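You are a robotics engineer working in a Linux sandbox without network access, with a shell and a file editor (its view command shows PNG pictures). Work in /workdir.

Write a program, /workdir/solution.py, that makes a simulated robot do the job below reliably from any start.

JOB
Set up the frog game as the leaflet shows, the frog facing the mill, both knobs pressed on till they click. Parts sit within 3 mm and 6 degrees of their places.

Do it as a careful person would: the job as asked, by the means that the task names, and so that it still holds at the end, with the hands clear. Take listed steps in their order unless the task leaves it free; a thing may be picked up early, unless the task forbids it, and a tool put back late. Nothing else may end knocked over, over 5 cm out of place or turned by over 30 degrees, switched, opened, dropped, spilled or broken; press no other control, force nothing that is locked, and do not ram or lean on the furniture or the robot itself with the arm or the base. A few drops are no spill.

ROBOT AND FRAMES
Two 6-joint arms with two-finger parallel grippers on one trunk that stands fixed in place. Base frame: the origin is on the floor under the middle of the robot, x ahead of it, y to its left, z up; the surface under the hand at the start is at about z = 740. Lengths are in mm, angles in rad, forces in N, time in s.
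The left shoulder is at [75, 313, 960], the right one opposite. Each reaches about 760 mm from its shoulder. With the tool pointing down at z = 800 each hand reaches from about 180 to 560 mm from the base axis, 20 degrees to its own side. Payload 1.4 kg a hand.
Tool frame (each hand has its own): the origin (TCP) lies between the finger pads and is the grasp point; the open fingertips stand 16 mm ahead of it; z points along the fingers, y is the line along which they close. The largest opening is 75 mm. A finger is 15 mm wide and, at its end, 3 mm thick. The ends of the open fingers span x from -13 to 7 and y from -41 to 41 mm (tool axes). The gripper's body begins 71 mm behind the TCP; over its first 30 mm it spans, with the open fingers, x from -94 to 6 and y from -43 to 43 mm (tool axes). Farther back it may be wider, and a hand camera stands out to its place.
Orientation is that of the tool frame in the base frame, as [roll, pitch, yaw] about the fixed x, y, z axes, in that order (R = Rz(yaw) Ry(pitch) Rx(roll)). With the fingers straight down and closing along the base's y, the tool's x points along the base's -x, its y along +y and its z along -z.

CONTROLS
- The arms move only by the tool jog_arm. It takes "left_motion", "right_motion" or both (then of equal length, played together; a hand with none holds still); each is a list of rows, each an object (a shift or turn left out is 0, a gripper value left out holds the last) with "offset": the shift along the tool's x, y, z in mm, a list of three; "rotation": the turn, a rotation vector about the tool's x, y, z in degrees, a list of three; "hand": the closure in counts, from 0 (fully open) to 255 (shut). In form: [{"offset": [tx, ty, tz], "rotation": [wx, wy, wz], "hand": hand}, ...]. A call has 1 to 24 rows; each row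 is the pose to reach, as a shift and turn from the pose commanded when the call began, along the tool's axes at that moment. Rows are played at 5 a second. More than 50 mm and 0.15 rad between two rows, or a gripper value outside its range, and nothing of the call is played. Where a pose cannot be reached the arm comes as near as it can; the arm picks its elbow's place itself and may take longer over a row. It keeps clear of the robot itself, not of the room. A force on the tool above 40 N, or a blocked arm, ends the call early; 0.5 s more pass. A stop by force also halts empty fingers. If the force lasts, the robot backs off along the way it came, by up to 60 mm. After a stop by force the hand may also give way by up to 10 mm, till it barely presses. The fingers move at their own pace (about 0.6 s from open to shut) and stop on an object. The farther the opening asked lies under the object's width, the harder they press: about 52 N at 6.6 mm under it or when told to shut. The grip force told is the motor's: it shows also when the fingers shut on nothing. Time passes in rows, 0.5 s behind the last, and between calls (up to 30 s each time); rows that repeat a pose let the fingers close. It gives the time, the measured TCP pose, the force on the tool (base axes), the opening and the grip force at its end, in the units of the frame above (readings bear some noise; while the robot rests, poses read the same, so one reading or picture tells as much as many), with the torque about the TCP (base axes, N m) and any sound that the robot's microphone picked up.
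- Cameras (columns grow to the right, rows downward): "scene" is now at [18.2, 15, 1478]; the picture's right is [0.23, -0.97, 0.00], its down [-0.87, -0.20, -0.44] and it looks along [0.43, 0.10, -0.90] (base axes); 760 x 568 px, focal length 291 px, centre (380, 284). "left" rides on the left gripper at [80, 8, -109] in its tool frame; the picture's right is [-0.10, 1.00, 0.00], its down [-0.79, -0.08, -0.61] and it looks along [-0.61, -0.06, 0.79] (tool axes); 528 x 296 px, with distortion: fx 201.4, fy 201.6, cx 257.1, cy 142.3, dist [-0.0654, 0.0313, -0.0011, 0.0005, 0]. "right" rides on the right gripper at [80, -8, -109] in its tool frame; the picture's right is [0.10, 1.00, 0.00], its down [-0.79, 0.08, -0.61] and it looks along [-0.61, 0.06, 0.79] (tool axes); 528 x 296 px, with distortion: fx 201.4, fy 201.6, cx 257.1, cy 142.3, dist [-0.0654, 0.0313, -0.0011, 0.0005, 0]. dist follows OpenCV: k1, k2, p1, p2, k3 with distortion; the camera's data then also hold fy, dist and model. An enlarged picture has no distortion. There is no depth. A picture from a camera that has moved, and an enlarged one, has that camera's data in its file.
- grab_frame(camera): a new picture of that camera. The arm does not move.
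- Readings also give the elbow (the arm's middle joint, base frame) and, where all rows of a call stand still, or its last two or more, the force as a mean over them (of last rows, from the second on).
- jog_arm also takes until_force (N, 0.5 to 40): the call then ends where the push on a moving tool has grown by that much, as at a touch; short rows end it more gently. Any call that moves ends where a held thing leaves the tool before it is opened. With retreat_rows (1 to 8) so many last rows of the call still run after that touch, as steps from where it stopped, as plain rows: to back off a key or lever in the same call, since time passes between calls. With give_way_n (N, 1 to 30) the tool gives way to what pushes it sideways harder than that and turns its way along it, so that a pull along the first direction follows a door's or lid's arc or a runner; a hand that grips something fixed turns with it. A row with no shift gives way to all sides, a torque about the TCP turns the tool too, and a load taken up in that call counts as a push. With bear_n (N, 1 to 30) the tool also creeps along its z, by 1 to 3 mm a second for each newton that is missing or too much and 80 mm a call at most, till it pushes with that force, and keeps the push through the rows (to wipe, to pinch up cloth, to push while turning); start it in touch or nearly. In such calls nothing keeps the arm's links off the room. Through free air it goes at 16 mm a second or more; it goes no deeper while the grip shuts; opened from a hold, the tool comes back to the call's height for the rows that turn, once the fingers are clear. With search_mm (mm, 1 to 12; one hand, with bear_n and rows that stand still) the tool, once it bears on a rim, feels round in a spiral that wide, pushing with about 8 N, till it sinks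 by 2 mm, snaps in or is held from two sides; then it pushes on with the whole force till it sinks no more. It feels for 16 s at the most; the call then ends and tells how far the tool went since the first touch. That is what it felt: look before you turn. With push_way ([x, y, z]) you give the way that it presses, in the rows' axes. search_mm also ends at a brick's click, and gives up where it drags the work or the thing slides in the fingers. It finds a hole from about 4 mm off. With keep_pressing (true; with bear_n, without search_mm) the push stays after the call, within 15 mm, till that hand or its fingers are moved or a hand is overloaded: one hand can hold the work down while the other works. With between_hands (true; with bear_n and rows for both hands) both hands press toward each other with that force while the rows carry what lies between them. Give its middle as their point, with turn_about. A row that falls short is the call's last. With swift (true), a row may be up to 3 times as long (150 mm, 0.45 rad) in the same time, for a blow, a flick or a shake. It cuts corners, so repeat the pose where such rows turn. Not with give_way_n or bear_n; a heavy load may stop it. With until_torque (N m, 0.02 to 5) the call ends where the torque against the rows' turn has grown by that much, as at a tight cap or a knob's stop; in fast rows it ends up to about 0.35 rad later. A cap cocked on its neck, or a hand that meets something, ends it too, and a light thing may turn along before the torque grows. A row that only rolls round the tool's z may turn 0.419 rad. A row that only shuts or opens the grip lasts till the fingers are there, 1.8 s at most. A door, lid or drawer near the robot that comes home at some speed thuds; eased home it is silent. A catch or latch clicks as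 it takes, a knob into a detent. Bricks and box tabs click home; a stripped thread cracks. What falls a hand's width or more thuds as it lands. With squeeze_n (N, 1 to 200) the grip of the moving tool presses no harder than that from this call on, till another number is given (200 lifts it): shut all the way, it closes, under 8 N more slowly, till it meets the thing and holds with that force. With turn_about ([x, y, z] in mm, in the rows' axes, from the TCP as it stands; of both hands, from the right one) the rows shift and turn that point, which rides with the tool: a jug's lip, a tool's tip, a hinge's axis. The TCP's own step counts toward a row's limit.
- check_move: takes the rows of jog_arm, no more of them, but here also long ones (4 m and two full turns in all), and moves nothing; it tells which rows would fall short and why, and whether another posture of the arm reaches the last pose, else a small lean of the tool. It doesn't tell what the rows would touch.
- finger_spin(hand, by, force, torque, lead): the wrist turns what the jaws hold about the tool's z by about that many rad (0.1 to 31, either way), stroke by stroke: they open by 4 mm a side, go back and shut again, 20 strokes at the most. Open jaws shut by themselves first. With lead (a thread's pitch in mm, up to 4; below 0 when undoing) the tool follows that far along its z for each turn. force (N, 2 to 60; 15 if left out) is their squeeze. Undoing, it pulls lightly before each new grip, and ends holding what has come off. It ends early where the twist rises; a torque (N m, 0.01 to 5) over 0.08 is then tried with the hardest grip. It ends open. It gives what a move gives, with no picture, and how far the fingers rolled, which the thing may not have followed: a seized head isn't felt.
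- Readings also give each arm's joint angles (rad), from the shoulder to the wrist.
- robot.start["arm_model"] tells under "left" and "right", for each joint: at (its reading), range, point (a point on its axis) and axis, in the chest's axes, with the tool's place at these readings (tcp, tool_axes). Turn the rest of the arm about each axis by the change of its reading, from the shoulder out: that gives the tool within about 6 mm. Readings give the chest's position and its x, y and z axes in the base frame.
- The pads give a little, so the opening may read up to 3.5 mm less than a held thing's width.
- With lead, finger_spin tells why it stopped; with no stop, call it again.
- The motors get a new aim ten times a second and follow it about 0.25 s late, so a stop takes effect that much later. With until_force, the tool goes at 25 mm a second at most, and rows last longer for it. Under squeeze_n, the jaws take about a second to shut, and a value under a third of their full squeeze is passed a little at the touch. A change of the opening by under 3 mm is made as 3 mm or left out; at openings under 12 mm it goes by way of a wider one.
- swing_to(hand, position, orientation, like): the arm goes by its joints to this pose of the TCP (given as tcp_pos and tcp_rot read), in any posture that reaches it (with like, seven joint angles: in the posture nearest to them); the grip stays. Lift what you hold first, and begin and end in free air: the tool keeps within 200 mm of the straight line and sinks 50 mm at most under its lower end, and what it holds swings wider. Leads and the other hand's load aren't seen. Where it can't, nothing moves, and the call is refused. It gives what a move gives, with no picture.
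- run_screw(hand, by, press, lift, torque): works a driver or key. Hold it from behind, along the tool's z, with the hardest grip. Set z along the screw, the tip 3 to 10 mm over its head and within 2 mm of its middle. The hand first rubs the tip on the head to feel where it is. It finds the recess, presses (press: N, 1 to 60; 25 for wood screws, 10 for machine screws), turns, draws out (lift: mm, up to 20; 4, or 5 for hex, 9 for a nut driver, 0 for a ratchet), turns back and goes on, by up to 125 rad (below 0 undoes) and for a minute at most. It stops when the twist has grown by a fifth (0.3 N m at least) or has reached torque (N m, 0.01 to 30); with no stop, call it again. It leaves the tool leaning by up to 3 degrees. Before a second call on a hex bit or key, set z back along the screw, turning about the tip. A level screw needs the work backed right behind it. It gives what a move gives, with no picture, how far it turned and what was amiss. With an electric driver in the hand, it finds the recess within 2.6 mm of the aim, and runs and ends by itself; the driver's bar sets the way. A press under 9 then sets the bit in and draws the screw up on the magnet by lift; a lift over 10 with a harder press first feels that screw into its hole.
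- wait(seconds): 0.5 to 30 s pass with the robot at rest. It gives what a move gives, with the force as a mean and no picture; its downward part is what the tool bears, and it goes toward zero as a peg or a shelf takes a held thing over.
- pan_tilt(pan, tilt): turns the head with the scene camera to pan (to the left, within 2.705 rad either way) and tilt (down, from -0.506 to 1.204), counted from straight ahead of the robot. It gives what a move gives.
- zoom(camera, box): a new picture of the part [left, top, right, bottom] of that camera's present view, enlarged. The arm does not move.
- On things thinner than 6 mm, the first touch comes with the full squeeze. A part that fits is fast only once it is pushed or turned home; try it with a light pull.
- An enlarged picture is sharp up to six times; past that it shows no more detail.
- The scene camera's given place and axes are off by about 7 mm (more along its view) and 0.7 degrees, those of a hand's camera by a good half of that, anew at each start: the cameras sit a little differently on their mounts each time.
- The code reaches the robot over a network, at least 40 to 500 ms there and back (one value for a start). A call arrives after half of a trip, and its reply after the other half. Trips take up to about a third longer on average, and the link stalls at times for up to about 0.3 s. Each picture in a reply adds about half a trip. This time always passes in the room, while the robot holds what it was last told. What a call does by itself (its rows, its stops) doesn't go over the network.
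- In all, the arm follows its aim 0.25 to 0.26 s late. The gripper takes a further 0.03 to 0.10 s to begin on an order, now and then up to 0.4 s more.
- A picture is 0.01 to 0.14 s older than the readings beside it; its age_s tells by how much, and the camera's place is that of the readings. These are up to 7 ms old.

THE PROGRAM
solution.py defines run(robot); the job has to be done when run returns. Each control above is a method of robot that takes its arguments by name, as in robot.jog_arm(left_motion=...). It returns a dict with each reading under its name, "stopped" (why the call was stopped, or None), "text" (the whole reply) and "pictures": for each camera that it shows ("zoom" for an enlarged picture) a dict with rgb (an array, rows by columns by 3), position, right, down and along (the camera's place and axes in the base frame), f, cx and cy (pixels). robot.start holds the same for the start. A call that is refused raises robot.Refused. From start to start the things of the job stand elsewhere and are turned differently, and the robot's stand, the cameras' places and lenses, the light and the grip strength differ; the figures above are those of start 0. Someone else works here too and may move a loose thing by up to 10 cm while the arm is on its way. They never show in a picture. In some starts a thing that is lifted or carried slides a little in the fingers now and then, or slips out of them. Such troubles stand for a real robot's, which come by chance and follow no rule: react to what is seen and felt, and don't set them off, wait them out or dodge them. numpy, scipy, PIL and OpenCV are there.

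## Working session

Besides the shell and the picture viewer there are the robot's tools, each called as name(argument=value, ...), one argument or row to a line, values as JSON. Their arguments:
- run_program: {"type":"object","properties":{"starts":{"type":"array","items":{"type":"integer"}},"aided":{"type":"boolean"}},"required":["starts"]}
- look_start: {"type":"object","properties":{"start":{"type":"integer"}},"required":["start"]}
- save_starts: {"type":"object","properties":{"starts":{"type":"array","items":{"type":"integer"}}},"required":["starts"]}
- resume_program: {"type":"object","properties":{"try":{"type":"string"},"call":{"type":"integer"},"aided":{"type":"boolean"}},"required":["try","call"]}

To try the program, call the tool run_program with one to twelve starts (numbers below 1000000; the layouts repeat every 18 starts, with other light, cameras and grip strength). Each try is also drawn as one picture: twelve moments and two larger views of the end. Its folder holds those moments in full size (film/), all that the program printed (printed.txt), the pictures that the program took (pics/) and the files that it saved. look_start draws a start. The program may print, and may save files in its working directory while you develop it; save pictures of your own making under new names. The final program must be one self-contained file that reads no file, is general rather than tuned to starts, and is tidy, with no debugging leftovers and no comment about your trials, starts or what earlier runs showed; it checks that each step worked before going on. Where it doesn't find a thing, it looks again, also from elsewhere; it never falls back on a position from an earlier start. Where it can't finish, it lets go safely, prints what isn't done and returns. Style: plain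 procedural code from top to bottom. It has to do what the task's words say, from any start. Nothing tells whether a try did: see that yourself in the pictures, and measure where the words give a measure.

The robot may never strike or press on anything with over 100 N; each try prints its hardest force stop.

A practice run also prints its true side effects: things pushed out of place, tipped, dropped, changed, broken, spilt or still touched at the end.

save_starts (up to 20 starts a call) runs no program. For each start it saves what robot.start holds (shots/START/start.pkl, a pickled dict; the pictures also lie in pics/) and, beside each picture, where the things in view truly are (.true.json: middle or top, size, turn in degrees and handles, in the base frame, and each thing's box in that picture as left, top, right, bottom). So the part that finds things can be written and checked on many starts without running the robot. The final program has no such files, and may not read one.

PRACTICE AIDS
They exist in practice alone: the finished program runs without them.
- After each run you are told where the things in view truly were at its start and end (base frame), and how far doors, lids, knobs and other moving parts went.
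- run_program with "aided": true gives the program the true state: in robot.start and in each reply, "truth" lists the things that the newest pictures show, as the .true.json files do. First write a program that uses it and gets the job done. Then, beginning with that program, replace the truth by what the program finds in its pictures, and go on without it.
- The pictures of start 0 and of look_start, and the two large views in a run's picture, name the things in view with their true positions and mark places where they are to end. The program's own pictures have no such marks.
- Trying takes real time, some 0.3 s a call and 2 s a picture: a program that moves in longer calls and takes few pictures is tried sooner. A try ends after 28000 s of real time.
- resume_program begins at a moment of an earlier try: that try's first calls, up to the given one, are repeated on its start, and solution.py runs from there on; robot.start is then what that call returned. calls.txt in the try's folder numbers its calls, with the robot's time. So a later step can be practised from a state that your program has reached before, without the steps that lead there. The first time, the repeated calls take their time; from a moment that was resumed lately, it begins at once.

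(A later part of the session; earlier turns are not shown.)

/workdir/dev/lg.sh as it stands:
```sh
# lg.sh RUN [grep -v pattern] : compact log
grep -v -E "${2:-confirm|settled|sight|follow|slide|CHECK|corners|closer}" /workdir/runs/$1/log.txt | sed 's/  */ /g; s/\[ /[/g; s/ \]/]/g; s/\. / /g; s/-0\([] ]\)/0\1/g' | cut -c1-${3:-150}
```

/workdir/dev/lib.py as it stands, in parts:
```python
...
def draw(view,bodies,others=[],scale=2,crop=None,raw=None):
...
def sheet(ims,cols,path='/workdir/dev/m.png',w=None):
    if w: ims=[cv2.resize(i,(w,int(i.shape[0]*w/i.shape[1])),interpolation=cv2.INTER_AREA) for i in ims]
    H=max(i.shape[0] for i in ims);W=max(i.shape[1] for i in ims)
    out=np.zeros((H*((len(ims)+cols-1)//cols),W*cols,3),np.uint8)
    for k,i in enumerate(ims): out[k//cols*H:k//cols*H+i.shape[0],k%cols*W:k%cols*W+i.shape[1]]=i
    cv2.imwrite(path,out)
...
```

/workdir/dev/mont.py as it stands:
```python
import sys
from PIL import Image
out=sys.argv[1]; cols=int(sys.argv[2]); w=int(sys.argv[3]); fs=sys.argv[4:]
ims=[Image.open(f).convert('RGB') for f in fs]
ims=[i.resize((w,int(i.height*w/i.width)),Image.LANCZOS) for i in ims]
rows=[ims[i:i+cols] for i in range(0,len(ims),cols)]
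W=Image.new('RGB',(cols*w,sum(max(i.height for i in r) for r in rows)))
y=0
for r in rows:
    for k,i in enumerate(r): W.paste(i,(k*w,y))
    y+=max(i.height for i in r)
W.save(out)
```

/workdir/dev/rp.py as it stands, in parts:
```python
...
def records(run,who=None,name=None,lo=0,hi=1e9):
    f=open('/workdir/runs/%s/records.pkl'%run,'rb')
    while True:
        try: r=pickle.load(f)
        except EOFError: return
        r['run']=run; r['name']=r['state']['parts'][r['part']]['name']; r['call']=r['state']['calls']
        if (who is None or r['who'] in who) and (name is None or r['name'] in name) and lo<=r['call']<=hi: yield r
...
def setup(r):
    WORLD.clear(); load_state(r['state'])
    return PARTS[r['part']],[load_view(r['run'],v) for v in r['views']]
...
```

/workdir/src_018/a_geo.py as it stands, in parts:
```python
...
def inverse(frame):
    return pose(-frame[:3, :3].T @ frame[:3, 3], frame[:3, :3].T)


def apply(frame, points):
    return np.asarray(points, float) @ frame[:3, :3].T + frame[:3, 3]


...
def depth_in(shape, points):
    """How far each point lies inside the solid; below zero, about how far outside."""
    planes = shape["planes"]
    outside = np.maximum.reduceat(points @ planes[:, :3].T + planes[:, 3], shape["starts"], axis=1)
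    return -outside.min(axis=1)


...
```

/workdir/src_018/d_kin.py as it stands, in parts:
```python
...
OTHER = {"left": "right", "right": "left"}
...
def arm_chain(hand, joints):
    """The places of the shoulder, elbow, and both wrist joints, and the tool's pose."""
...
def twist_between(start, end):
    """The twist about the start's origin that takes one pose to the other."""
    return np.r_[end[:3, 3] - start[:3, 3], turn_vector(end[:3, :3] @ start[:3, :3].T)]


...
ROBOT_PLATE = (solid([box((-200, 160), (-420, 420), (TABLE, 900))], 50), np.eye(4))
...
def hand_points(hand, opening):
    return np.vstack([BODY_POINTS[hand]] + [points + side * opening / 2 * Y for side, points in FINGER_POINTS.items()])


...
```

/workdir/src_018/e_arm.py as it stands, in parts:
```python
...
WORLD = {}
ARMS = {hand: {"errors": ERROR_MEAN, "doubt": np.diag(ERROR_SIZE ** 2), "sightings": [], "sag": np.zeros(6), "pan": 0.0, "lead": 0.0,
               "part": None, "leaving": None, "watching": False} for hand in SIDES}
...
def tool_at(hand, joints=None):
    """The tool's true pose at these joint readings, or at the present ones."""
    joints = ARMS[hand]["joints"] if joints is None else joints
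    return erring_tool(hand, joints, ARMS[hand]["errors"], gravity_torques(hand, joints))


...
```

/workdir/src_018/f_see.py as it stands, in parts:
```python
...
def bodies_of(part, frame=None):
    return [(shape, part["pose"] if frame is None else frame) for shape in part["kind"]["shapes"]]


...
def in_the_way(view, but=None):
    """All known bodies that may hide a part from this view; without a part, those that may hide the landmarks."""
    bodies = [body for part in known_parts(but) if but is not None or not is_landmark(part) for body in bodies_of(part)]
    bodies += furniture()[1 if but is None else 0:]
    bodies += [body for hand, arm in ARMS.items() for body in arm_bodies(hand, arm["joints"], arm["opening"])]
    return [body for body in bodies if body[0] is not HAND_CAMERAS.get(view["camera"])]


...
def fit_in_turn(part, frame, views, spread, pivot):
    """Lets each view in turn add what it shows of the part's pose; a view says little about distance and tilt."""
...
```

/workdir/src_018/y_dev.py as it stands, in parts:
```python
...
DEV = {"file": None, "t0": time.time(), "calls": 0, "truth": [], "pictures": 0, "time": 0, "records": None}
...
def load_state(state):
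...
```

```bash
cd /workdir; python dev/sum.py 018 | cut -c1-260; ls runs | tail -15; ls runs/018_start11 | grep -v fit_ | head -30
```

```text
0: pu33 fr40 mi38 wh41 br38 br39 TP51 TP39 SP38 SP40 BP59 SP54 SP72 kn62 kn37 pu26 END () 1007.80
1: pu33 fr45 mi38 wh46 br65 br37 TP43 TP38 SP40 SP61 BP60 SP58 SP53 kn84 kn38 pu29 END () 1032.70
2: pu37 fr41 mi40 wh50 br37 br38 TP45 TP45 SP46 SP42 BP71[back panel does not go all way down@548] BP58 SP52 SP70 kn42 kn40 pu27 END () 1000.80
4: pu38 fr44 mi46 wh51[wheel does not go all way down@229] wh40 br43 br47 TP48 TP46 SP44 SP38 BP73 SP58 SP64 kn57 kn44 pu29 END () 1081.50
6: pu56 fr5[moved@117] fr60 mi39 wh137[wheel does not go in@352][in recovery left arm has no free way@352] wh50 br45 br45 TP40 TP70 SP51? [lost short@677] SP45 BP86 SP53 SP67 kn49 kn41 pu30 END () 1241.40
7: pu37 fr44 mi37 wh40 br42 br22~ br41 TP43 TP52 SP42 SP38 BP61 SP71 SP59 kn42 kn42 pu28 END () 1002.50
8: pu39 fr43 mi45 wh52 br46 br42 TP22[left arm has no free way@346][in recovery left arm has no free way@347] TP44 TP43 SP62 SP39 BP60 SP58 SP90 kn47 kn47 pu27 END () 1429.70
9: pu53 fr40 mi39 wh41 br46 br42 TP42 TP39 SP72 SP41 BP56 SP78 SP11[side panel is not in hand@676] SP14[DROP@693] SP67 kn10[moved@775] kn42 kn42 pu28 END () 1088.80
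10: pu33 fr5[moved@94] fr48 mi40 wh42 br27[arm stopped: stopped in row 5 (right hand): arm @250] br52 br40 TP40 TP62 SP40 SP59 BP81 SP88[side panel does not go all way down@711] SP59 SP70 kn45 kn39 pu29 END () 1613.30
11: se9 pu57 fr42 mi57 wh49 br40[left arm fell short@309][in recovery arm fell short@311][in recovery right arm fell short@316][in recovery left arm fell short@319][in recovery right arm fell short@323][in recovery left arm fell short@326][in recovery right ar
13: pu53 fr38 mi38 wh43 br39 br23~ br44 TP41 TP37 SP42 SP39 BP57 SP54 SP56 kn56 kn40 pu29 END () 994.90
14: se8 pu59 fr40 mi43 wh42 br51 br48 TP46 TP38 [lost short@452] SP44 SP45 BP58 SP61 SP61 kn44 kn41 pu34 END () 1012.60
016_start12
016_start16
017_start16
018_start0
018_start1
018_start10
018_start11
018_start13
018_start14
018_start2
018_start4
018_start6
018_start7
018_start8
018_start9
calls.txt
film
film.png
log.txt
pics
printed.txt
records.pkl
solution.py
state_134.pkl
state_178.pkl
state_237.pkl
state_288.pkl
state_330.pkl
state_58.pkl
state_75.pkl
```

```bash
cd /workdir; sh dev/lg.sh 018_start11 "confirm|settled|follow|slide|CHECK|corners" 230 | awk '$1>=286 && $1<=330'; echo; sh dev/lg.sh 018_start10 "confirm|settled|follow|slide|CHECK|corners" 230 | awk '$1>=236 && $1<=262'
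```

```text
287 fit look_closer wheel 0.59 0 ((r 0.52 150) (s 0.66 150)) [-0.3 -1.4 0.5 1.3 -9.3 0.4] [-0.3 0 -0.]
287 DONE wheel True True
290 STEP bridge at [-40 86.] 1
291 fit look_closer bridge 0.79 0 ((s 0.79 150)) [0.1 -0.1 0 -0.1 -0.1 0.] [-2.8 -2.2 0.]
291 PLAN bridge right 3.28 True 18 [0 2.5 50.7] [0 -1.4 -9.9] (40 40)
294 fit come_to bridge 0.94 0 ((r 0.94 97)) [3.5 -2.6 -0.2 0 0 0.3] [0.8 -4.8 -0.2]
297 fit come_to bridge 0.88 0 ((r 0.88 119)) [0.2 0.2 0.2 0.1 0 0.2] [0.9 -4.7 -0.]
299 grasp 17.30 18
302 fit measure_hold bridge 0.71 0 ((s 0.75 150) (r 0.66 92)) [-1.6 0.1 -4.8 0.3 -0.5 0.5] [4 -6.2 -3.9]
302 hold [0.9 1.8 4.6 0.3 -0.4 -0.5]
304 watch left 21 1.48 [-255.5 33.9 192.5] [4.6 -4.6 -7.6]
307 TEXT left hand out of reach, approached as far as the arm can: row 6 (row 6: the arm would meet the robot's body; short by 34.0 mm and 0.07 rad) | the right forearm leant on something, up to 5 N
308 travel miss left [3.4 -155.3 284.] [82.1 102 978.5]
309 SETBACK the left arm fell short
310 TEXT left hand out of reach, approached as far as the arm can: row 3 (row 3: the arm would meet the other arm; short by 36.0 mm and 0.07 rad)
311 SETBACK in recovery the arm fell short
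312 TEXT right hand out of reach, approached as far as the arm can: row 3 (row 3: the arm would meet the other arm; short by 5.0 mm and 0.0 rad)
314 TEXT right hand out of reach, approached as far as the arm can: row 1 (row 1: the arm would meet the other arm; short by 25.0 mm and 0.0 rad)
315 travel miss right [-44.6 450.7 31.5] [377.2 -391.5 826.1]
316 SETBACK in recovery the right arm fell short
317 TEXT left hand out of reach, approached as far as the arm can: row 1 (row 1: the arm would meet the other arm; short by 38.0 mm and 0.07 rad)
318 travel miss left [-84.5 -563.5 265.6] [250 520 985.]
319 SETBACK in recovery the left arm fell short
321 TEXT right hand out of reach, approached as far as the arm can: row 1 (row 1: the arm would meet the other arm; short by 27.0 mm and 0.0 rad)
322 travel miss right [-43.8 449 49.6] [377.2 -391.5 826.1]
323 SETBACK in recovery the right arm fell short
324 TEXT left hand out of reach, approached as far as the arm can: row 1 (row 1: the arm would meet the other arm; short by 37.0 mm and 0.07 rad)
325 travel miss left [-85.3 -569.8 270.5] [250 520 985.]
326 SETBACK in recovery the left arm fell short
328 TEXT right hand out of reach, approached as far as the arm can: row 1 (row 1: the arm would meet the other arm; short by 8.0 mm and 0.0 rad) | the right forearm leant on something, up to 4 N
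329 travel miss right [-42.9 448.1 85.6] [377.2 -391.5 826.1]
330 SETBACK in recovery the right arm fell short
330 END (bridge bridge tall post tall post short post short post back panel side panel side panel knob knob) 593.30

238 fit come_to bridge 0.96 0 ((r 0.96 103)) [-0.5 -1.1 -0.2 0 0 0.] [-1.2 -1.6 -0.2]
240 fit come_to bridge 0.95 0 ((r 0.95 97)) [-0.2 1.5 0.1 0 0.1 0.1] [-1.4 -0.1 -0.1]
243 grasp 17.40 18
246 fit measure_hold bridge 0.85 0 ((r 0.87 86) (s 0.85 148)) [0.3 -0.3 1.9 -0.7 -1.2 0.1] [-0.9 -0.7 0.2]
246 hold [-0.1 -0.4 -2 1.4 0.1 -0.3]
247 watch left 17 1.60 [-255.5 33.9 192.5] [4.6 -4.6 -7.6]
249 TEXT left hand out of reach, approached as far as the arm can: row 4 (row 4: the arm would meet the robot's body; short by 42.0 mm and 0.105 rad) | the left forearm leant on something, up to 27 N | stops so far: 1 | stopped in
250 TEXT stops so far: 1
250 SETBACK the arm stopped: stopped in row 5 (right hand): the arm was blocked; the commanded pose is now the measured one
251 TEXT stops so far: 1
252 TEXT stops so far: 1
253 TEXT stops so far: 1
254 TEXT stops so far: 1
255 TEXT stops so far: 1
256 TEXT stops so far: 1
257 TEXT stops so far: 1
258 TEXT stops so far: 1
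259 TEXT stops so far: 1
260 TEXT stops so far: 1
```

View /workdir/runs/018_start11/film.png

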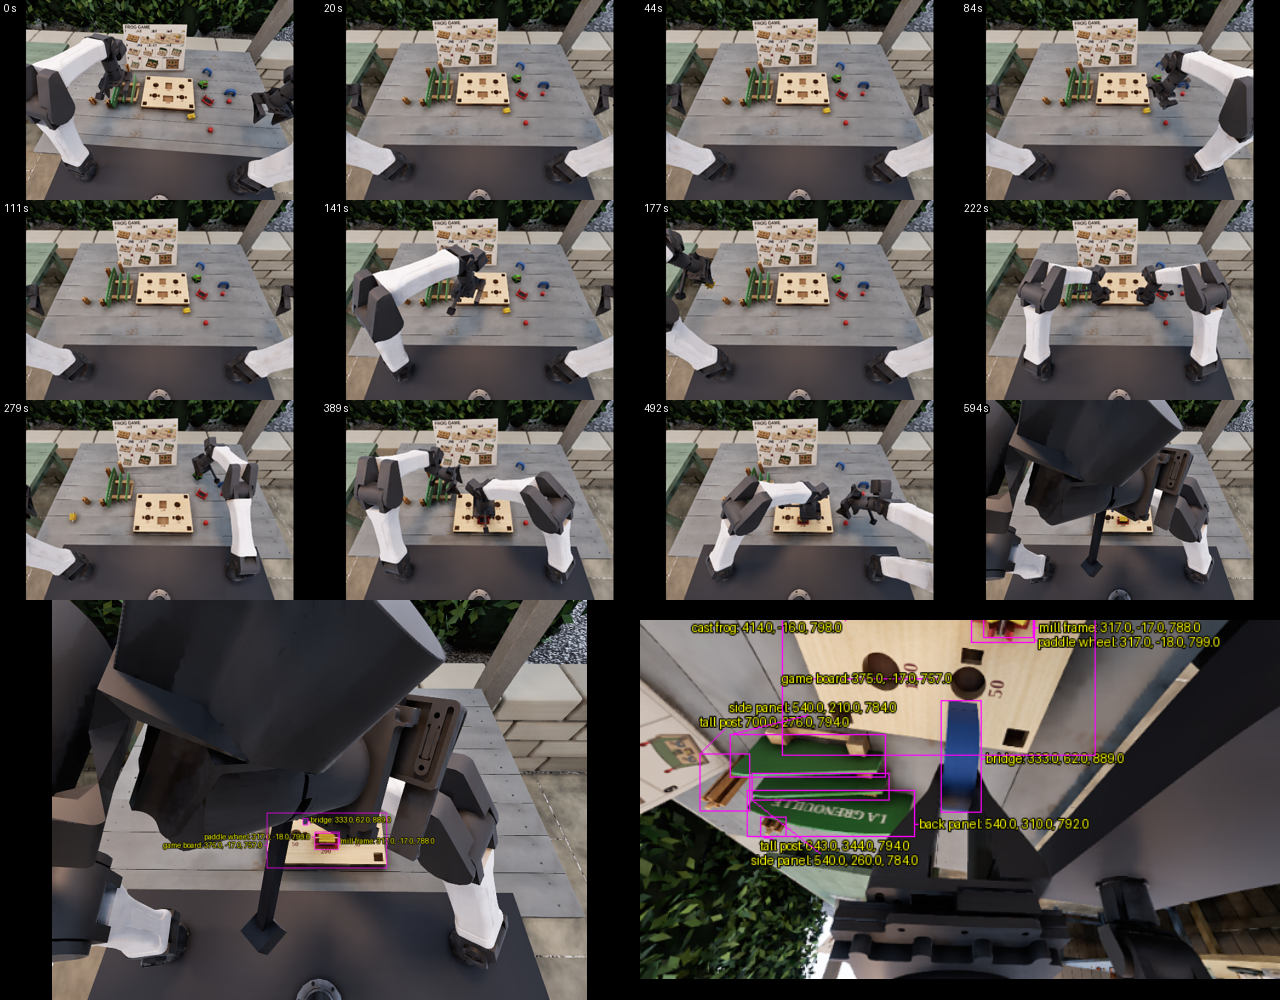

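```bash
cd /workdir; sh dev/lg.sh 018_start6 "confirm|settled|follow|slide|CHECK|corners|sight" 200 | awk '$1>=222 && $1<=375' | cut -c1-170
```

```text
224 STEP wheel at [-58 0.] 1
225 fit look_closer wheel 0.74 0 ((s 0.74 150)) [-0.5 0.5 0 -0.2 0.1 -0.2] [2.4 -0.3 0.4]
225 PLAN wheel right 1.91 True 27 [0 3.5 16.6] [0 -1.4 -9.9] (49 49)
228 fit come_to wheel 0.70 0 ((r 0.70 150)) [-2.4 -1.5 0 -0.1 0.1 0.8] [0 -1.9 0.4]
231 fit come_to wheel 0.66 0 ((r 0.66 150)) [-0.1 0.3 -0.4 -0.1 0.1 -0.1] [-0.1 -1.6 0.]
234 grasp 25.60 27
237 fit measure_hold wheel 0.70 0 ((s 0.74 150) (r 0.65 150)) [1.3 1.6 1.4 -0.3 -0.3 -0.5] [1.6 0.3 1.]
237 hold [1.7 0.9 -1.7 -0.3 -0.2 0.5]
239 watch left 27 0.66 [-208.5 22 218.5] [3.1 -3.1 -9.]
244 fit measure_hold wheel 0.67 0 ((r 0.63 150) (l 0.71 150)) [-0.3 2.3 0 0.7 0.7 1.3] [0.2 -1.4 0.1]
244 hold [-2.3 0.3 0.3 -0.9 -0.7 -1.2]
252 fit measure_hold wheel 0.67 0 ((l 0.70 143) (r 0.64 150)) [0.1 2.1 1.7 12.7 0.8 -0.4] [-0.4 -0.8 -0.1]
252 hold [-2.3 -0.1 -1.5 -0.7 -12.6 0.7]
260 fit measure_hold wheel 0.63 0 ((l 0.68 136) (r 0.58 150)) [-1.2 2 2 13.4 4.8 0.7] [-1.3 -0.7 1.2]
260 hold [-1.7 1.1 -2.2 -4.6 -13.4 -0.7]
261 TEXT right hand out of reach, approached as far as the arm can: row 5 (row 5: the arm would meet the other arm; short by 1.0 mm and 0.07 rad)
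263 TEXT right hand out of reach, approached as far as the arm can: row 2 (row 2: the arm would meet the other arm; short by 2.0 mm and 0.052 rad)
265 TEXT right hand out of reach, approached as far as the arm can: row 2 (row 2: the arm would meet the other arm; short by 1.0 mm and 0.052 rad)
267 TEXT right hand out of reach, approached as far as the arm can: row 2 (row 2: the arm would meet the other arm; short by 2.0 mm and 0.052 rad)
269 TEXT right hand out of reach, approached as far as the arm can: row 2 (row 2: the arm would meet the other arm; short by 2.0 mm and 0.052 rad)
271 TEXT right hand out of reach, approached as far as the arm can: row 2 (row 2: the arm would meet the other arm; short by 2.0 mm and 0.052 rad)
274 fit measure_hold wheel 0.68 0 ((l 0.83 85) (r 0.60 150)) [-0.1 1 -0.1 2.5 0.9 0.6] [-3 0.2 1.7]
274 hold [-1 0.1 -0.1 -0.7 -2.6 -0.6]
274 above [0 0 0.] [-2 3.1 -4.8]
275 TEXT right hand out of reach, approached as far as the arm can: row 6 (row 6: the arm would meet the other arm; short by 3.0 mm and 0.052 rad)
276 below [-2.9 2.5 6.]
278 fit measure_hold wheel 0.68 0 ((l 0.82 85) (r 0.59 150)) [0 0.1 -0.1 0.1 0.1 0.1] [-3 0.2 1.6]
278 hold [-0.2 0 0.1 -0.1 -0.1 -0.1]
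278 below [-2 3.2 6.1]
279 TEXT right hand out of reach, approached as far as the arm can: row 5 (row 5: the arm would meet the other arm; short by 1.0 mm and 0.052 rad)
283 fit measure_hold wheel 0.67 0 ((r 0.57 150) (l 0.81 108)) [0.1 -0.7 -2.9 -0.1 -0.1 0.1] [-0.9 -0.9 0.3]
283 hold [0.1 0.1 3 0.1 0.1 -0.1]
284 TEXT right hand out of reach, approached as far as the arm can: row 2 (row 2: the arm would meet the other arm; short by 3.0 mm and 0.07 rad)
286 TEXT right hand out of reach, approached as far as the arm can: row 2 (row 2: the arm would meet the other arm; short by 3.0 mm and 0.07 rad)
288 TEXT right hand out of reach, approached as far as the arm can: row 2 (row 2: the arm would meet the other arm; short by 3.0 mm and 0.07 rad)
297 fit measure_hold wheel 0.67 0 ((r 0.59 150) (l 0.77 131)) [-0.3 0.1 -0.9 0.1 1.2 0.2] [0.1 -1.5 -0.6]
297 hold [-0.3 0.3 0.9 -1.1 -0.2 -0.4]
297 above [0 0 0.] [0 1.5 -6.1]
299 below [-1.3 1.7 5.3]
301 fit measure_hold wheel 0.67 0 ((l 0.78 133) (r 0.58 150)) [0.4 0 0.3 0.2 -0.9 -0.1] [-0.8 -0.8 0.3]
301 hold [0.1 -0.4 -0.3 0.9 -0.2 0.3]
301 below [0.2 2.2 5.8]
306 fit measure_hold wheel 0.70 0 ((l 0.79 140) (r 0.61 150)) [0 0 -0.3 -0.3 0.5 -0.2] [-0.8 -0.8 0.2]
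306 hold [-0.1 0.1 0.3 -0.5 0.3 0.1]
320 fit measure_hold wheel 0.68 0 ((l 0.79 113) (r 0.60 150)) [0 0 0.1 0.1 -0.3 0.1] [-0.7 -0.9 0.3]
320 hold [0 0 -0.1 0.3 -0.1 -0.]
320 above [0 1.5 0.] [0.3 2.1 -5.2]
322 below [-1.1 2 5.6]
324 fit measure_hold wheel 0.68 0 ((l 0.78 136) (r 0.59 150)) [-0.1 0 -0.1 -0.2 0.4 -0.] [-0.1 -0.5 0.1]
324 hold [0 0.1 0.1 -0.4 0.2 -0.1]
324 below [-0.1 2.5 5.6]
329 fit measure_hold wheel 0.68 0 ((l 0.77 134) (r 0.59 150)) [0 0 -0.4 -0.3 -0.1 0.] [0.1 -0.6 -0.1]
329 hold [-0.1 0 0.4 0.1 0.3 -0.]
343 fit measure_hold wheel 0.67 0 ((r 0.59 150) (l 0.76 142)) [0 0 0.1 0.4 -0.1 0.2] [0.1 -0.6 -0.1]
343 hold [0 0 -0.1 0.1 -0.4 -0.1]
343 above [0 -1.5 -0.] [0 2.4 -5.6]
345 below [-1 2 5.3]
347 fit measure_hold wheel 0.69 0 ((l 0.78 139) (r 0.60 150)) [0 0 -0.2 -0.3 0.1 -0.1] [0.1 -0.6 -0.1]
347 hold [-0.1 0 0.2 -0.1 0.3 0.]
347 below [0 2.4 5.4]
352 fit measure_hold wheel 0.68 0 ((l 0.78 140) (r 0.59 150)) [0 0 0 0.1 0 0.1] [0.1 -0.6 -0.1]
352 hold [0 0 0 0 -0.1 -0.1]
352 SETBACK the wheel does not go in
352 SETBACK in recovery the left arm has no free way
363 STEP wheel at [-58 0.] 2
364 fit look_closer wheel 0.64 0 ((s 0.64 150)) [1.4 -4.1 0.1 -0.1 -0.1 -0.4] [2.3 -0.8 0.4]
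364 PLAN wheel right 3.05 True 27 [0 -1.1 17.1] [0 2.8 -9.6] (49 49)
366 fit come_to wheel 0.61 0 ((r 0.61 150)) [-0.8 4.7 -0.2 0.1 0.2 0.5] [1.5 3.8 0.3]
368 fit come_to wheel 0.54 0 ((r 0.54 150)) [-0.4 0.1 -0.1 0.1 0.2 -0.2] [1.1 3.9 0.1]
370 grasp 25.60 27
373 fit measure_hold wheel 0.59 0 ((s 0.65 150) (r 0.54 150)) [0.4 -0.5 3.3 -0.6 0.5 0.7] [1.5 2.1 1.6]
373 hold [0.3 0 -3.3 0.9 -0.1 -0.4]
374 watch left 13 0.77 [105.4 268.9 107.4] [2.1 -7.7 -6.]
```

```bash
cd /workdir; grep -h " watch " runs/018_*/log.txt | sed 's/\[/ /g; s/\]/ /g' | awk '{printf "%s %d %d %d\n",$3,$6,$7,$8}' | awk '{x=int($2/50)*50; c[x]++} END{for(k in c) print k,c[k]}' | sort -n; grep -h "TEXT" runs/018_*/log.txt | grep -v "stops so far" | sed 's/^[0-9]* //; s/[0-9.]\+/N/g' | cut -c1-170 | sort | uniq -c | sort -rn | head -20
```

```text
-250 2
-200 16
-150 36
-100 15
-50 26
0 38
50 16
100 9
150 5
     14 TEXT right hand out of reach, approached as far as the arm can: row N (row N: the arm would meet the other arm; short by N mm and N rad)
      4 TEXT right hand out of reach, approached as far as the arm can: row N (row N: the arm would meet the robot's body; short by N mm and N rad)
      3 TEXT left hand out of reach, approached as far as the arm can: row N (row N: the arm would meet the other arm; short by N mm and N rad)
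      1 TEXT stopped in row N (left hand): the held thing left the tool; the commanded pose is now the measured one
      1 TEXT right hand out of reach, approached as far as the arm can: row N (row N: the arm would meet the other arm; short by N mm and N rad) | the right forearm leant on some
      1 TEXT left hand out of reach, approached as far as the arm can: row N (row N: the arm would meet the robot's body; short by N mm and N rad) | the right forearm leant on so
```

```bash
cd /workdir; cat > dev/ga.py <<'E'
exec(open('/workdir/dev/rp.py').read())
def spine(hand,j):
    p,t=arm_chain(hand,j)
    pts=np.vstack([p,apply(t,[(-44,0,-80)])])
    return [np.linspace(a,b,8) for a,b in zip(pts,pts[1:])]
rows=[]
for d in sorted(glob.glob('/workdir/runs/018_start*')):
    run=d.split('/')[-1]; last=None
    for r in records(run,who=['measure_hold']):
        A=r['state']['arms']
        if not any(a['watching'] for a in A.values()): continue
        w=[h for h in A if A[h]['watching']][0]
        S={h:spine(h,A[h]['joints']) for h in A}
        G=np.array([[np.linalg.norm(a[:,None]-b[None],axis=2).min() for b in S[OTHER[w]]] for a in S[w]])
        mast=np.linalg.norm(np.vstack(S[w])[:,:2],axis=1).min()
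        tcp=arm_chain(w,A[w]['joints'])[1][:3,3]
        key=(run,tuple(np.round(tcp/20)))
        rows.append((key,G.min(),np.unravel_index(G.argmin(),G.shape),mast,tcp,r['call'],r['name']))
best={}
for row in rows:
    if row[0] not in best or row[1]<best[row[0]][1]: best[row[0]]=row
L=sorted(best.values(),key=lambda r:r[1])
for r in L[:22]: print(r[0][0],r[5],r[6],'gap %.0f'%r[1],[int(i) for i in r[2]],'mast %.0f'%r[3],r[4].round())
print(np.percentile([r[1] for r in L],[10,25,50,75]), np.percentile([r[3] for r in L],[0,5,10,25,50]),np.percentile([r[4][0] for r in L],[0,5,10,25,50]))
E
python dev/ga.py; grep -h "robot's body" runs/018_*/log.txt | cut -c1-150; grep -l "robot's body" runs/018_*/log.txt
```

```text
018_start6 324 wheel gap 132 [3, 1] mast 104 [ 112.   12. 1043.]
018_start0 203 wheel gap 160 [3, 1] mast 116 [ 125.   28. 1035.]
018_start1 246 bridge gap 163 [3, 1] mast 171 [ 141.  103. 1028.]
018_start9 255 bridge gap 170 [3, 1] mast 155 [ 128.   85. 1038.]
018_start0 232 bridge gap 171 [3, 1] mast 178 [ 141.  112. 1027.]
018_start6 436 bridge gap 172 [3, 1] mast 167 [ 129.   97. 1035.]
018_start4 303 bridge gap 173 [3, 1] mast 159 [ 118.   99. 1039.]
018_start9 505 short post gap 174 [3, 3] mast 288 [257. -59. 891.]
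018_start2 119 frog gap 176 [3, 2] mast 303 [286. 117. 901.]
018_start13 133 frog gap 181 [3, 2] mast 302 [275. 116. 900.]
018_start13 265 bridge gap 182 [3, 1] mast 157 [ 128.   93. 1034.]
018_start8 116 frog gap 182 [3, 2] mast 304 [280. 122. 901.]
018_start0 109 frog gap 183 [3, 2] mast 304 [277. 122. 893.]
018_start4 539 short post gap 186 [3, 3] mast 281 [241. -68. 886.]
018_start1 751 knob gap 188 [3, 2] mast 292 [293. 137. 956.]
018_start2 203 wheel gap 189 [3, 3] mast 306 [355. 179. 899.]
018_start11 155 frog gap 189 [3, 2] mast 302 [268. 114. 905.]
018_start8 531 short post gap 189 [3, 3] mast 292 [251. -66. 896.]
018_start2 346 tall post gap 191 [3, 3] mast 308 [ 443. -268.  901.]
018_start9 134 frog gap 191 [3, 2] mast 308 [334. 158. 901.]
018_start13 173 mill gap 191 [3, 2] mast 307 [464. 115. 892.]
018_start14 282 bridge gap 192 [3, 1] mast 215 [ 139.  162. 1030.]
[189.17 199.45 220.35 239.09] [ 94.64 158.03 208.95 286.49 297.16] [ 64.28 125.62 141.   277.93 312.  ]
249 TEXT left hand out of reach, approached as far as the arm can: row 4 (row 4: the arm would meet the robot's body; short by 42.0 mm and 0.105 rad) 
269 TEXT right hand out of reach, approached as far as the arm can: row 1 (row 1: the arm would meet the robot's body; short by 5.0 mm and 0.0 rad) | 
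271 TEXT right hand out of reach, approached as far as the arm can: row 1 (row 1: the arm would meet the robot's body; short by 6.0 mm and 0.0 rad) | 
273 TEXT right hand out of reach, approached as far as the arm can: row 1 (row 1: the arm would meet the robot's body; short by 5.0 mm and 0.0 rad) | 
275 TEXT right hand out of reach, approached as far as the arm can: row 1 (row 1: the arm would meet the robot's body; short by 7.0 mm and 0.0 rad) | 
277 TEXT right hand out of reach, approached as far as the arm can: row 1 (row 1: the arm would meet the robot's body; short by 5.0 mm and 0.0 rad) | 
280 TEXT right hand out of reach, approached as far as the arm can: row 1 (row 1: the arm would meet the robot's body; short by 7.0 mm and 0.0 rad) | 
307 TEXT left hand out of reach, approached as far as the arm can: row 6 (row 6: the arm would meet the robot's body; short by 34.0 mm and 0.07 rad) |
344 TEXT right hand out of reach, approached as far as the arm can: row 6 (row 6: the arm would meet the robot's body; short by 3.0 mm and 0.017 rad)
346 TEXT right hand out of reach, approached as far as the arm can: row 2 (row 2: the arm would meet the robot's body; short by 5.0 mm and 0.017 rad)
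348 TEXT right hand out of reach, approached as far as the arm can: row 2 (row 2: the arm would meet the robot's body; short by 5.0 mm and 0.017 rad)
363 TEXT right hand out of reach, approached as far as the arm can: row 1 (row 1: the arm would meet the robot's body; short by 4.0 mm and 0.017 rad)
runs/018_start10/log.txt
runs/018_start11/log.txt
runs/018_start14/log.txt
runs/018_start4/log.txt
```

```bash
cd /workdir; for s in 14 4; do echo == $s; grep -B3 -A1 "robot's body" runs/018_start$s/log.txt | grep -v -E "settled|sight" | sed 's/  */ /g' | cut -c1-170 | head -24; done
```

```text
== 14
341 dipped [-4.9 1.2 -1.2]
342 slid [-0.1 -0.1 -3.9] [9.5 7. 0.1]
343 slid [ 0.3 -1.2 -6.9] [ 0.6 7.4 -0.7]
344 TEXT right hand out of reach, approached as far as the arm can: row 6 (row 6: the arm would meet the robot's body; short by 3.0 mm and 0.017 rad)
345 sink [-0.6 1.3 2.1] [0.3 2. 0.1] [-1. -1.3 -0.3]
346 TEXT right hand out of reach, approached as far as the arm can: row 2 (row 2: the arm would meet the robot's body; short by 5.0 mm and 0.017 rad)
347 sink [-0.6 1.8 2. ] [0.1 1.5 0.3] [-0.4 -0.2 2.8]
348 TEXT right hand out of reach, approached as far as the arm can: row 2 (row 2: the arm would meet the robot's body; short by 5.0 mm and 0.017 rad)
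349 sink [-0.6 1.8 1.9] [0.2 1.1 0.3] [0. 0.3 3.3]
== 4
360 slid [ 0. -1.4 -6.6] [ 0. 7.7 -0.4]
361 sink [-0.7 0.7 1. ] [-0. 1.5 0.1] [ 0. -0.2 4.4]
362 sink [-0.9 0.9 1. ] [-0. 1.5 0.2] [ 0. -1. 3.8]
363 TEXT right hand out of reach, approached as far as the arm can: row 1 (row 1: the arm would meet the robot's body; short by 4.0 mm and 0.017 rad)
364 sink [-0.7 1.8 1.4] [0.1 1.2 0.2] [-0.9 -0.8 -0.2]
```

```bash
cd /workdir; cat > dev/ga2.py <<'E'
exec(open('/workdir/dev/rp.py').read())
for run,lo,hi in (('018_start14',336,356),('018_start4',355,370),('018_start10',262,285)):
    for r in records(run,who=['measure_hold'],lo=lo,hi=hi):
        WORLD.clear(); load_state(r['state'])
        for h,a in ARMS.items():
            if a['part']:
                t=arm_chain(h,a['joints'])[1]
                P=apply(t,hand_points(h,a['opening']))
                d=-depth_in(ROBOT_PLATE[0],P)
                print(run,r['call'],r['name'],h,'plate %.1f'%d.min(),P[d.argmin()].round(),hand_points(h,a['opening'])[d.argmin()].round(), 'true %.1f'%(-depth_in(ROBOT_PLATE[0],apply(tool_at(h),hand_points(h,a['opening'])))).min())
E
python dev/ga2.py
```

```text
018_start14 340 bridge right plate 11.2 [ 171. -127.  880.] [ 105.  -21. -123.] true 20.6
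018_start14 352 bridge right plate 2.7 [ 163. -113.  847.] [ 105.  -21. -123.] true 12.9
018_start4 357 bridge right plate 8.2 [ 168. -121.  829.] [ 105.  -21. -123.] true 10.8
018_start4 367 bridge right plate 5.9 [ 166. -118.  794.] [ 105.  -21. -123.] true 8.0
018_start10 283 bridge right plate -0.5 [ 158. -419.  856.] [ 105.  -21. -123.] true 9.5
```

```bash
cd /workdir; L="confirm|settled|follow|slide|CHECK|sight"; sh dev/lg.sh 018_start8 "$L" 170 | awk '$1>=322 && $1<=365'; echo; sh dev/lg.sh 018_start2 "$L" 150 | awk '$1>=505 && $1<=549' | grep -v " hold \["
```

```text
323 fit measure_hold bridge 0.82 0 ((l 0.90 103) (r 0.76 114)) [-0.3 -0.1 -0.1 -0.1 0.5 -0.] [1.8 0.6 1.5]
323 hold [0.3 -0.1 -0.2 0.1 0.5 -0.]
323 rests [-0.2 -0.1 1.6] [0 0.9 1.]
327 travel miss right [12.4 -2.3 1.1] [250 -520 985.]
331 fit look_closer bridge 0.87 0 ((l 0.89 132) (s 0.85 138)) [0.4 -0.3 0.4 0.4 -0.3 0.4] [1.9 -0.7 0.4]
331 DONE bridge True True
334 STEP tall post at [102 -142.] 1
335 fit look_closer tall post 0.80 0 ((s 0.80 150)) [-0.2 -0.2 0 -0.1 0.1 -0.2] [-2 4 0.6]
335 PLAN tall post left 11.59 True 24 [-9.7 0 85.5] [7.7 0 -6.4] (46 46)
338 fit come_to tall post 0.81 0 ((l 0.81 150)) [0.7 4.8 0.4 0.1 0.1 0.8] [-1.2 8.7 1.]
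340 fit come_to tall post 0.82 0 ((l 0.82 150)) [0.2 -2 -0.2 0.1 0 -0.4] [-1.1 6.6 0.7]
343 grasp 23.40 24
346 fit measure_hold tall post 0.89 0 ((l 0.87 150) (s 0.92 106)) [1.9 -0.9 1.3 0.1 -1.4 -0.9] [-0.4 5.8 0.3]
346 hold [-1.9 -1.6 0.2 1 -1.3 0.2]
346 corners ((10 [-1 -1]) (5.39 [-1 1]) (4.76 [1 -1]) (-9.44 [1 1]))
346 SETBACK the left arm has no free way
347 SETBACK in recovery the left arm has no free way
358 STEP tall post at [102 -142.] 2
359 fit look_closer tall post 0.76 0 ((s 0.76 150)) [-0.8 -0.9 0 0 -0.1 -0.3] [-3.9 2.7 0.5]
359 PLAN tall post left 5.83 True 24 [-4.3 0 45.] [7.7 0 -6.4] (46 46)
361 fit come_to tall post 0.88 0 ((l 0.88 150)) [-0.6 3.4 0.5 0.2 0 0.4] [-4.6 5.9 0.9]
364 fit come_to tall post 0.91 0 ((l 0.91 150)) [0.3 -1.5 0.4 0.1 -0.1 0.5] [-4.3 4.3 1.3]

505 grasp 5.50 6
508 fit measure_hold back panel 0.85 0 ((s 0.96 150) (l 0.68 94)) [-0.5 0 2 0.4 0 -0.9] [-1.6 -0.1 0.6]
509 watch right 40 2.52 [-179.6 -76.1 128.5] [3.4 7.3 -6.]
514 fit measure_hold back panel 0.91 0 ((l 0.95 90) (r 0.89 150)) [0.4 -0.9 0.4 0.4 0.1 0.4] [0.8 0.5 -0.4]
520 fit measure_hold back panel 0.91 0 ((r 0.88 150) (l 0.95 91)) [0 0.4 -0.5 -0.1 -0.1 0.1] [0 -0.6 0.1]
520 above [0 0 -0.] [0.1 -0.4 -0.2]
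521 below [-1.5 1 0.6]
523 fit measure_hold back panel 0.92 0 ((r 0.90 150) (l 0.95 90)) [0.2 -0.1 0.4 -0.1 0 0.] [-0.3 0.3 0.5]
523 below [-1 0.8 1.5]
527 fit measure_hold back panel 0.90 0 ((r 0.88 150) (l 0.94 91)) [-0.3 0.3 -0.6 0.1 0.1 -0.] [0.2 0 0.8]
532 fit measure_hold back panel 0.86 0 ((l 0.90 121) (r 0.83 150)) [-5 -2.4 0.4 -0.4 3.4 0.4] [-2.3 -2.1 0.3]
540 fit measure_hold back panel 0.87 0 ((l 0.92 125) (r 0.83 150)) [-0.6 -0.5 0.2 0.1 0.3 0.] [-2 -2.8 0.4]
540 above [0 0 0.] [-1.3 0.1 -0.4]
541 below [0.3 1.1 2.1]
543 fit measure_hold back panel 0.87 0 ((l 0.91 130) (r 0.84 150)) [0.4 0.9 0 0.5 -0.2 -0.] [-2.3 -1.7 0.2]
543 below [0.7 2 3.2]
544 sink [1.9 -5.8 74.7] [-1.5 -0.7 -0.2] [0.3 -0.7 11.8]
545 sink [2.3 -5.8 73.7] [-1.4 -0.8 -0.5] [-3.2 0.8 12.]
548 fit measure_hold back panel 0.94 0 ((r 0.92 150) (l 0.97 96)) [4.5 7.8 -1.6 4.7 -3.1 -0.3] [0.1 0.1 -0.1]
548 rests [3.7 7.9 72.1] [4.7 -3.1 -0.4]
548 SETBACK the back panel does not go all the way down
```

```bash
cd /workdir; ls runs/018_start2/fit_5[2-4]*; python dev/mont.py dev/m.png 4 400 runs/018_start2/fit_526* runs/018_start2/fit_527* runs/018_start2/fit_531* runs/018_start2/fit_532* runs/018_start2/fit_542* runs/018_start2/fit_543* runs/018_start2/fit_547* runs/018_start2/fit_548*; grep -E "^5(2[3-9]|3.|4[0-5]) .*(settled|hold \[|sight)" runs/018_start2/log.txt | grep -v fit | sed 's/  */ /g' | cut -c1-120
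```

```text
runs/018_start2/fit_520_right_backpanel.jpg
runs/018_start2/fit_522_left_backpanel.jpg
runs/018_start2/fit_523_right_backpanel.jpg
runs/018_start2/fit_525_left_sight.jpg
runs/018_start2/fit_526_left_backpanel.jpg
runs/018_start2/fit_527_right_backpanel.jpg
runs/018_start2/fit_531_left_backpanel.jpg
runs/018_start2/fit_532_right_backpanel.jpg
runs/018_start2/fit_539_left_backpanel.jpg
runs/018_start2/fit_540_right_backpanel.jpg
runs/018_start2/fit_542_left_backpanel.jpg
runs/018_start2/fit_543_right_backpanel.jpg
runs/018_start2/fit_547_left_backpanel.jpg
runs/018_start2/fit_548_right_backpanel.jpg
523 hold [-0.3 0.2 -0.2 -0. -0.1 -0. ]
525 sight left 0.88 [ 1. 0.2 -1.8 0.1 0.3 -0.1] [0.4 0.3 0.4]
527 hold [ 0.6 -0.3 0.3 0.1 0.1 -0. ]
530 settled 2 0.49
532 hold [-2.1 -5. 1.1 2.5 -0.4 -2.3]
538 settled 5 1.41
540 hold [-0.6 -0.6 0.1 0.3 0.1 -0.2]
543 hold [ 0.7 0.4 -0.5 -0.1 0.5 0.2]
```

View /workdir/dev/m.png

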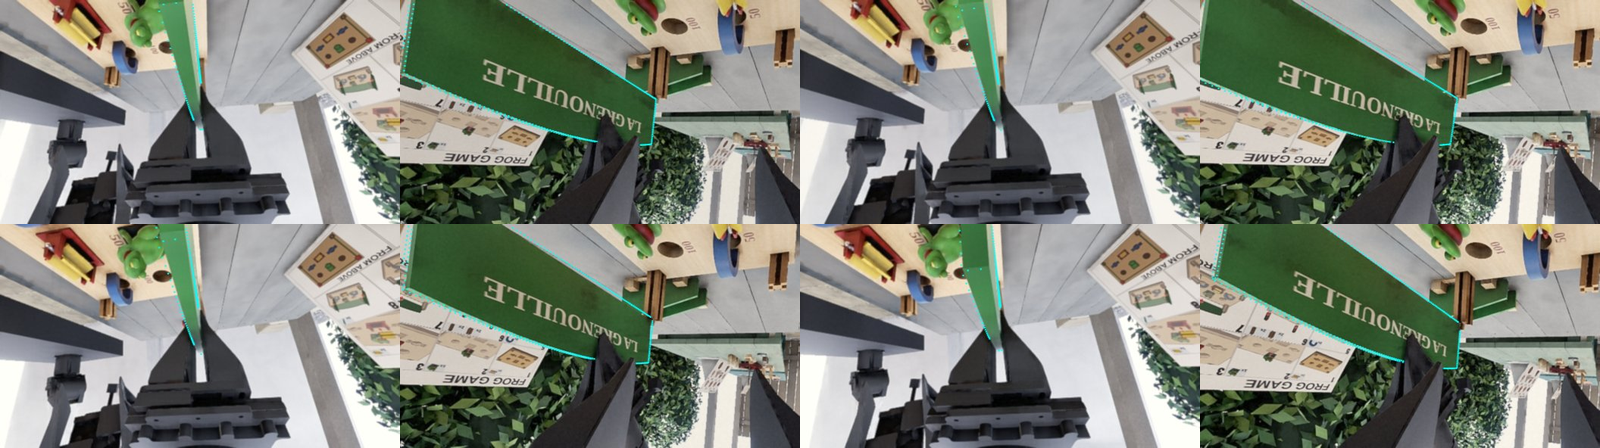

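```bash
cd /workdir; cat dev/r1.py; cat > dev/gb.py <<'E'
exec(open('/workdir/dev/rp.py').read())
# jumps of the hold in directions that the pinch fixes
for d in sorted(glob.glob('/workdir/runs/018_start*')):
    run=d.split('/')[-1]
    for r in records(run,who=['measure_hold']):
        WORLD.clear(); load_state(r['state'])
        h=[h for h in ARMS if ARMS[h]['part']][0]; tool=tool_at(h)
        tw=twist_between(np.eye(4),inverse(tool)@r['best'][0]@inverse(r['frame'])@tool)
        tw[3:]*=57.3
        lim=5 if r['name'] in('frog','knob','wheel') else 2.2
        if abs(tw[1])>3.2 or max(abs(tw[3]),abs(tw[5]))>lim:
            print(run[9:],r['call'],r['name'],[v['camera'][0] for v in r['views']],'%.2f'%r['best'][1],tw.round(1),r['truth'].round(1) if not isinstance(r['truth'],str) else '')
E
python dev/gb.py
```

```text
exec(open('/workdir/dev/rp.py').read())
import collections
S=collections.defaultdict(list)
for run in sys.argv[1].split(','):
  for r in records(run,who=sys.argv[2].split(',')):
    if len(sys.argv)>3 and r['name'] not in sys.argv[3].split(','): continue
    frame,share,part,views=redo(r)
    S[r['who'],r['name'],len(views)].append(np.r_[err(r,r['best'][0]),r['best'][1],err(r,frame),share])
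for k,v in S.items():
    v=np.array(v); print(k,len(v),'old',np.nanmean(v[:,:3],0).round(1),np.nanstd(v[:,:3],0).round(1),'%.2f'%v[:,3].mean(),'new',np.nanmean(v[:,4:7],0).round(1),np.nanstd(v[:,4:7],0).round(1),'%.2f'%v[:,7].mean(),'max %.1f'%np.nanmax(np.linalg.norm(v[:,4:7],axis=1)))
1 739 knob ['r', 'l'] 0.78 [-0.  -1.2  0.  -5.1 -0.2 -6.1] [-0.5 -0.6  0.9]
10 947 knob ['r', 'l'] 0.85 [-0.1 -0.2 -0.1 -0.1 -0.9 -6. ] [-0.6 -0.3  1.2]
14 658 side panel ['l', 'r'] 0.87 [ 0.9 -0.4 -0.5  2.7  0.  -2.1] [-0.6 -1.2  0.6]
2 532 back panel ['l', 'r'] 0.86 [-1.6 -0.8  1.   2.6 -0.4 -2.3] [-2.3 -2.1  0.3]
2 548 back panel ['l', 'r'] 0.94 [ 0.7  0.8 -1.9 -2.   4.7  2.4] [ 0.1  0.1 -0.1]
4 229 wheel ['r', 'l'] 0.65 [-1.2 -1.7 -4.8 -6.5 12.9 -1.6] [-1.3 -2.1 -1.2]
8 694 side panel ['l', 'r'] 0.90 [-0.7 -0.2 -1.2  2.5  0.9 -1.1] [-0.  -0.3  0.8]
8 837 knob ['r', 'l'] 0.83 [-0.5  0.2 -1.2  0.   1.4  8.1] [2.3 1.6 0.4]
```

```bash
cd /workdir; cat > dev/gb.py <<'E'
exec(open('/workdir/dev/rp.py').read())
for d in sorted(glob.glob('/workdir/runs/018_start*'))[:12]:
    run=d.split('/')[-1]; out=[]; last=None
    for r in records(run,who=['measure_hold'],name=['back panel','side panel']):
        WORLD.clear(); load_state(r['state'])
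        h=[h for h in ARMS if ARMS[h]['part']][0]; tool=tool_at(h)
        H=inverse(tool)@r['best'][0]
        n=H[:3,0] if r['name']=='back panel' else H[:3,1]; n=n*np.sign(n[1])
        if len(r['views'])==2 and r['views'][1]['camera']=='scene': out.append('|'+r['name'][0]+h[0])
        out.append('%.1f,%.1f,%.1f'%(n[0]*57.3,n[2]*57.3,H[:3,3]@n))
    if run[9:] in ('2','14','8','10'): print(run[9:],*out)
E
python dev/gb.py
```

```text
10 |bl -0.9,-0.1,0.5 -0.5,-0.2,0.8 -0.4,-0.5,0.8 -0.5,-0.4,0.8 -0.4,-0.4,0.8 -0.4,-0.5,0.8 -0.6,-0.4,0.6 -0.5,-0.3,0.7 -0.6,-0.3,0.6 -0.5,-0.3,0.7 -0.7,0.2,0.2 |sl -0.9,-0.1,0.5 -0.9,-0.5,0.6 -0.5,-0.5,0.6 -0.4,-0.6,0.8 -0.3,-0.5,0.9 -0.8,-0.3,0.7 -1.0,-0.3,0.4 -0.8,-0.2,0.4 -1.2,-0.3,0.6 |sl -1.1,0.1,1.2 |sl -1.2,0.1,0.4 |sl -1.1,0.1,0.6 |sl -1.3,-0.1,0.4 |sl -1.0,0.0,0.3 -0.7,-0.1,0.6 -1.0,-0.3,0.4 -0.9,-0.1,0.4 -0.9,-0.1,0.4 -0.9,-0.0,0.5 -1.0,-0.1,0.5 -1.1,-0.3,0.5 |sl -0.6,0.4,0.5 -0.2,1.4,0.9 -0.6,-0.2,1.4 -0.5,-0.4,1.4 -0.5,-0.3,1.4 -0.1,0.7,1.2 -0.1,0.8,1.2 -0.6,-0.6,1.5 -0.8,-0.4,1.1
14 |bl -0.3,-0.0,-0.7 0.0,-0.2,-0.6 0.1,-0.3,-0.8 0.1,-0.3,-0.8 0.2,-0.2,-0.8 0.2,-0.2,-0.8 0.2,-0.2,-0.9 0.1,0.2,-0.9 |sl -0.3,0.1,-0.7 -0.1,-0.1,-0.7 0.0,-0.1,-0.5 0.1,-0.0,-0.6 0.2,0.0,-0.5 0.1,-0.0,-0.7 0.0,0.0,-0.7 2.1,2.7,-1.0 |sl -0.0,-0.4,-0.2 0.2,-0.1,-0.2 0.2,0.0,-0.2 0.2,0.0,-0.1 0.5,1.2,-0.1 0.5,1.0,-0.2 0.5,1.3,-0.2 0.3,0.8,-0.3
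2 |bl -0.9,0.2,-0.1 -0.6,0.1,0.2 -0.5,-0.1,0.0 -0.5,-0.1,0.2 -0.5,-0.1,-0.1 1.9,2.5,-0.9 2.1,2.8,-1.0 2.0,2.6,-0.8 -0.3,0.5,-0.1 |bl -0.9,0.2,0.1 |bl -0.9,0.1,0.3 |bl -0.9,0.1,0.2 |bl -0.3,1.1,-0.8 -0.4,-0.0,-0.0 -0.5,0.1,0.0 -0.3,-0.1,0.1 -0.4,-0.1,-0.0 -0.3,-0.1,-0.0 -0.4,-0.1,-0.1 -0.4,0.4,-0.1 |sl -0.8,-0.0,0.1 -0.7,0.1,0.1 -0.7,0.2,0.0 -0.5,0.3,0.1 -0.4,0.3,-0.0 -0.4,0.3,-0.1 -0.8,0.1,-0.2 -0.3,-0.0,-0.2 |sl -0.6,-0.1,0.1 -0.4,0.2,0.4 -0.4,0.2,0.5 -0.2,1.0,0.3 -0.5,0.1,0.7 -0.1,0.9,0.5 -0.5,-0.1,0.7 -0.1,1.3,0.5 -0.3,1.0,0.6 -0.1,1.4,0.5 -0.4,0.6,0.6
8 |bl -0.4,0.1,-0.4 -0.0,0.1,-0.7 -0.0,-0.0,-0.8 0.0,0.0,-0.8 0.0,0.1,-0.8 0.0,0.0,-0.8 0.1,-0.0,-0.8 -0.0,0.1,-0.9 |sl -0.2,0.4,-0.7 0.2,0.3,-0.6 0.1,0.4,-0.8 0.1,0.5,-0.8 0.2,0.5,-0.8 -0.0,0.4,-0.8 -0.1,0.4,-0.9 -0.1,0.1,-0.7 |sl -0.2,-0.3,-0.6 0.9,2.2,-0.8 -0.0,0.5,-0.3 0.7,2.4,-0.7 -0.1,0.6,-0.3 0.6,2.3,-0.8 0.7,2.9,-0.7 0.6,2.8,-0.5 0.5,2.9,-0.6 0.4,3.1,-0.5 0.2,3.1,-0.5 0.2,3.2,-0.6
```

```bash
cd /workdir; cat > dev/gc.py <<'E'
exec(open('/workdir/dev/rp.py').read())
for run,call in (('018_start2',532),('018_start14',658),('018_start8',694),('018_start8',727),('018_start2',715)):
    for r in records(run,who=['measure_hold'],lo=call,hi=call+5):
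        part,views=setup(r); h=[h for h in ARMS if ARMS[h]['part']][0]; tool=tool_at(h)
        ims=[]
        for v in views:
            f,s=fit_in_turn(part,r['frame'],[v],r['spreads'][0],r['pivot'])
            tw=twist_between(np.eye(4),inverse(tool)@f@inverse(r['frame'])@tool); tw[3:]*=57.3
            print(run,r['call'],v['camera'],h,'%.2f'%s,tw.round(1),DEV['shares'])
            if call==532 and v['camera']==h: sheet([draw(v,bodies_of(part,g),in_the_way(v,part),3,(500,600)) for g in (r['frame'],f)]+[draw(v,[],[],3)[:600,550:1050]],3)
        break
E
python dev/gc.py
```

```text
018_start2 532 left left 0.92 [ 0.1 -0.2  0.2  0.1 -0.   0.1] {'l': (np.float64(0.92), 91)}
018_start2 532 right left 0.87 [-0.2  0.2 -0.6 -0.4 -0.  -0. ] {'r': (np.float64(0.87), 150)}
018_start14 658 left left 0.98 [-0.2  0.1 -0.2  0.1 -0.  -0.1] {'l': (np.float64(0.98), 70)}
018_start14 658 right left 0.89 [ 1.4  0.2 -0.7 -0.4 -0.1  0.1] {'r': (np.float64(0.89), 104)}
018_start8 694 left left 0.91 [-0.1 -0.5  0.6  3.2 -0.  -1. ] {'l': (np.float64(0.91), 81)}
018_start8 694 right left 0.88 [-0.2  0.1 -1.4  0.2  0.6 -0. ] {'r': (np.float64(0.88), 150)}
018_start8 728 left left 0.89 [ 0.   0.   0.3  0.7 -0.5  0.3] {'l': (np.float64(0.89), 84)}
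018_start8 728 right left 0.81 [ 0.5  0.1  0.1 -2.1  0.   0.6] {'r': (np.float64(0.81), 150)}
018_start2 715 left left 0.84 [0.3 0.2 0.5 0.  0.6 0.2] {'l': (np.float64(0.84), 75)}
018_start2 715 right left 0.83 [-0.9  0.1  0.  -0.  -0.2  0.2] {'r': (np.float64(0.83), 150)}
```

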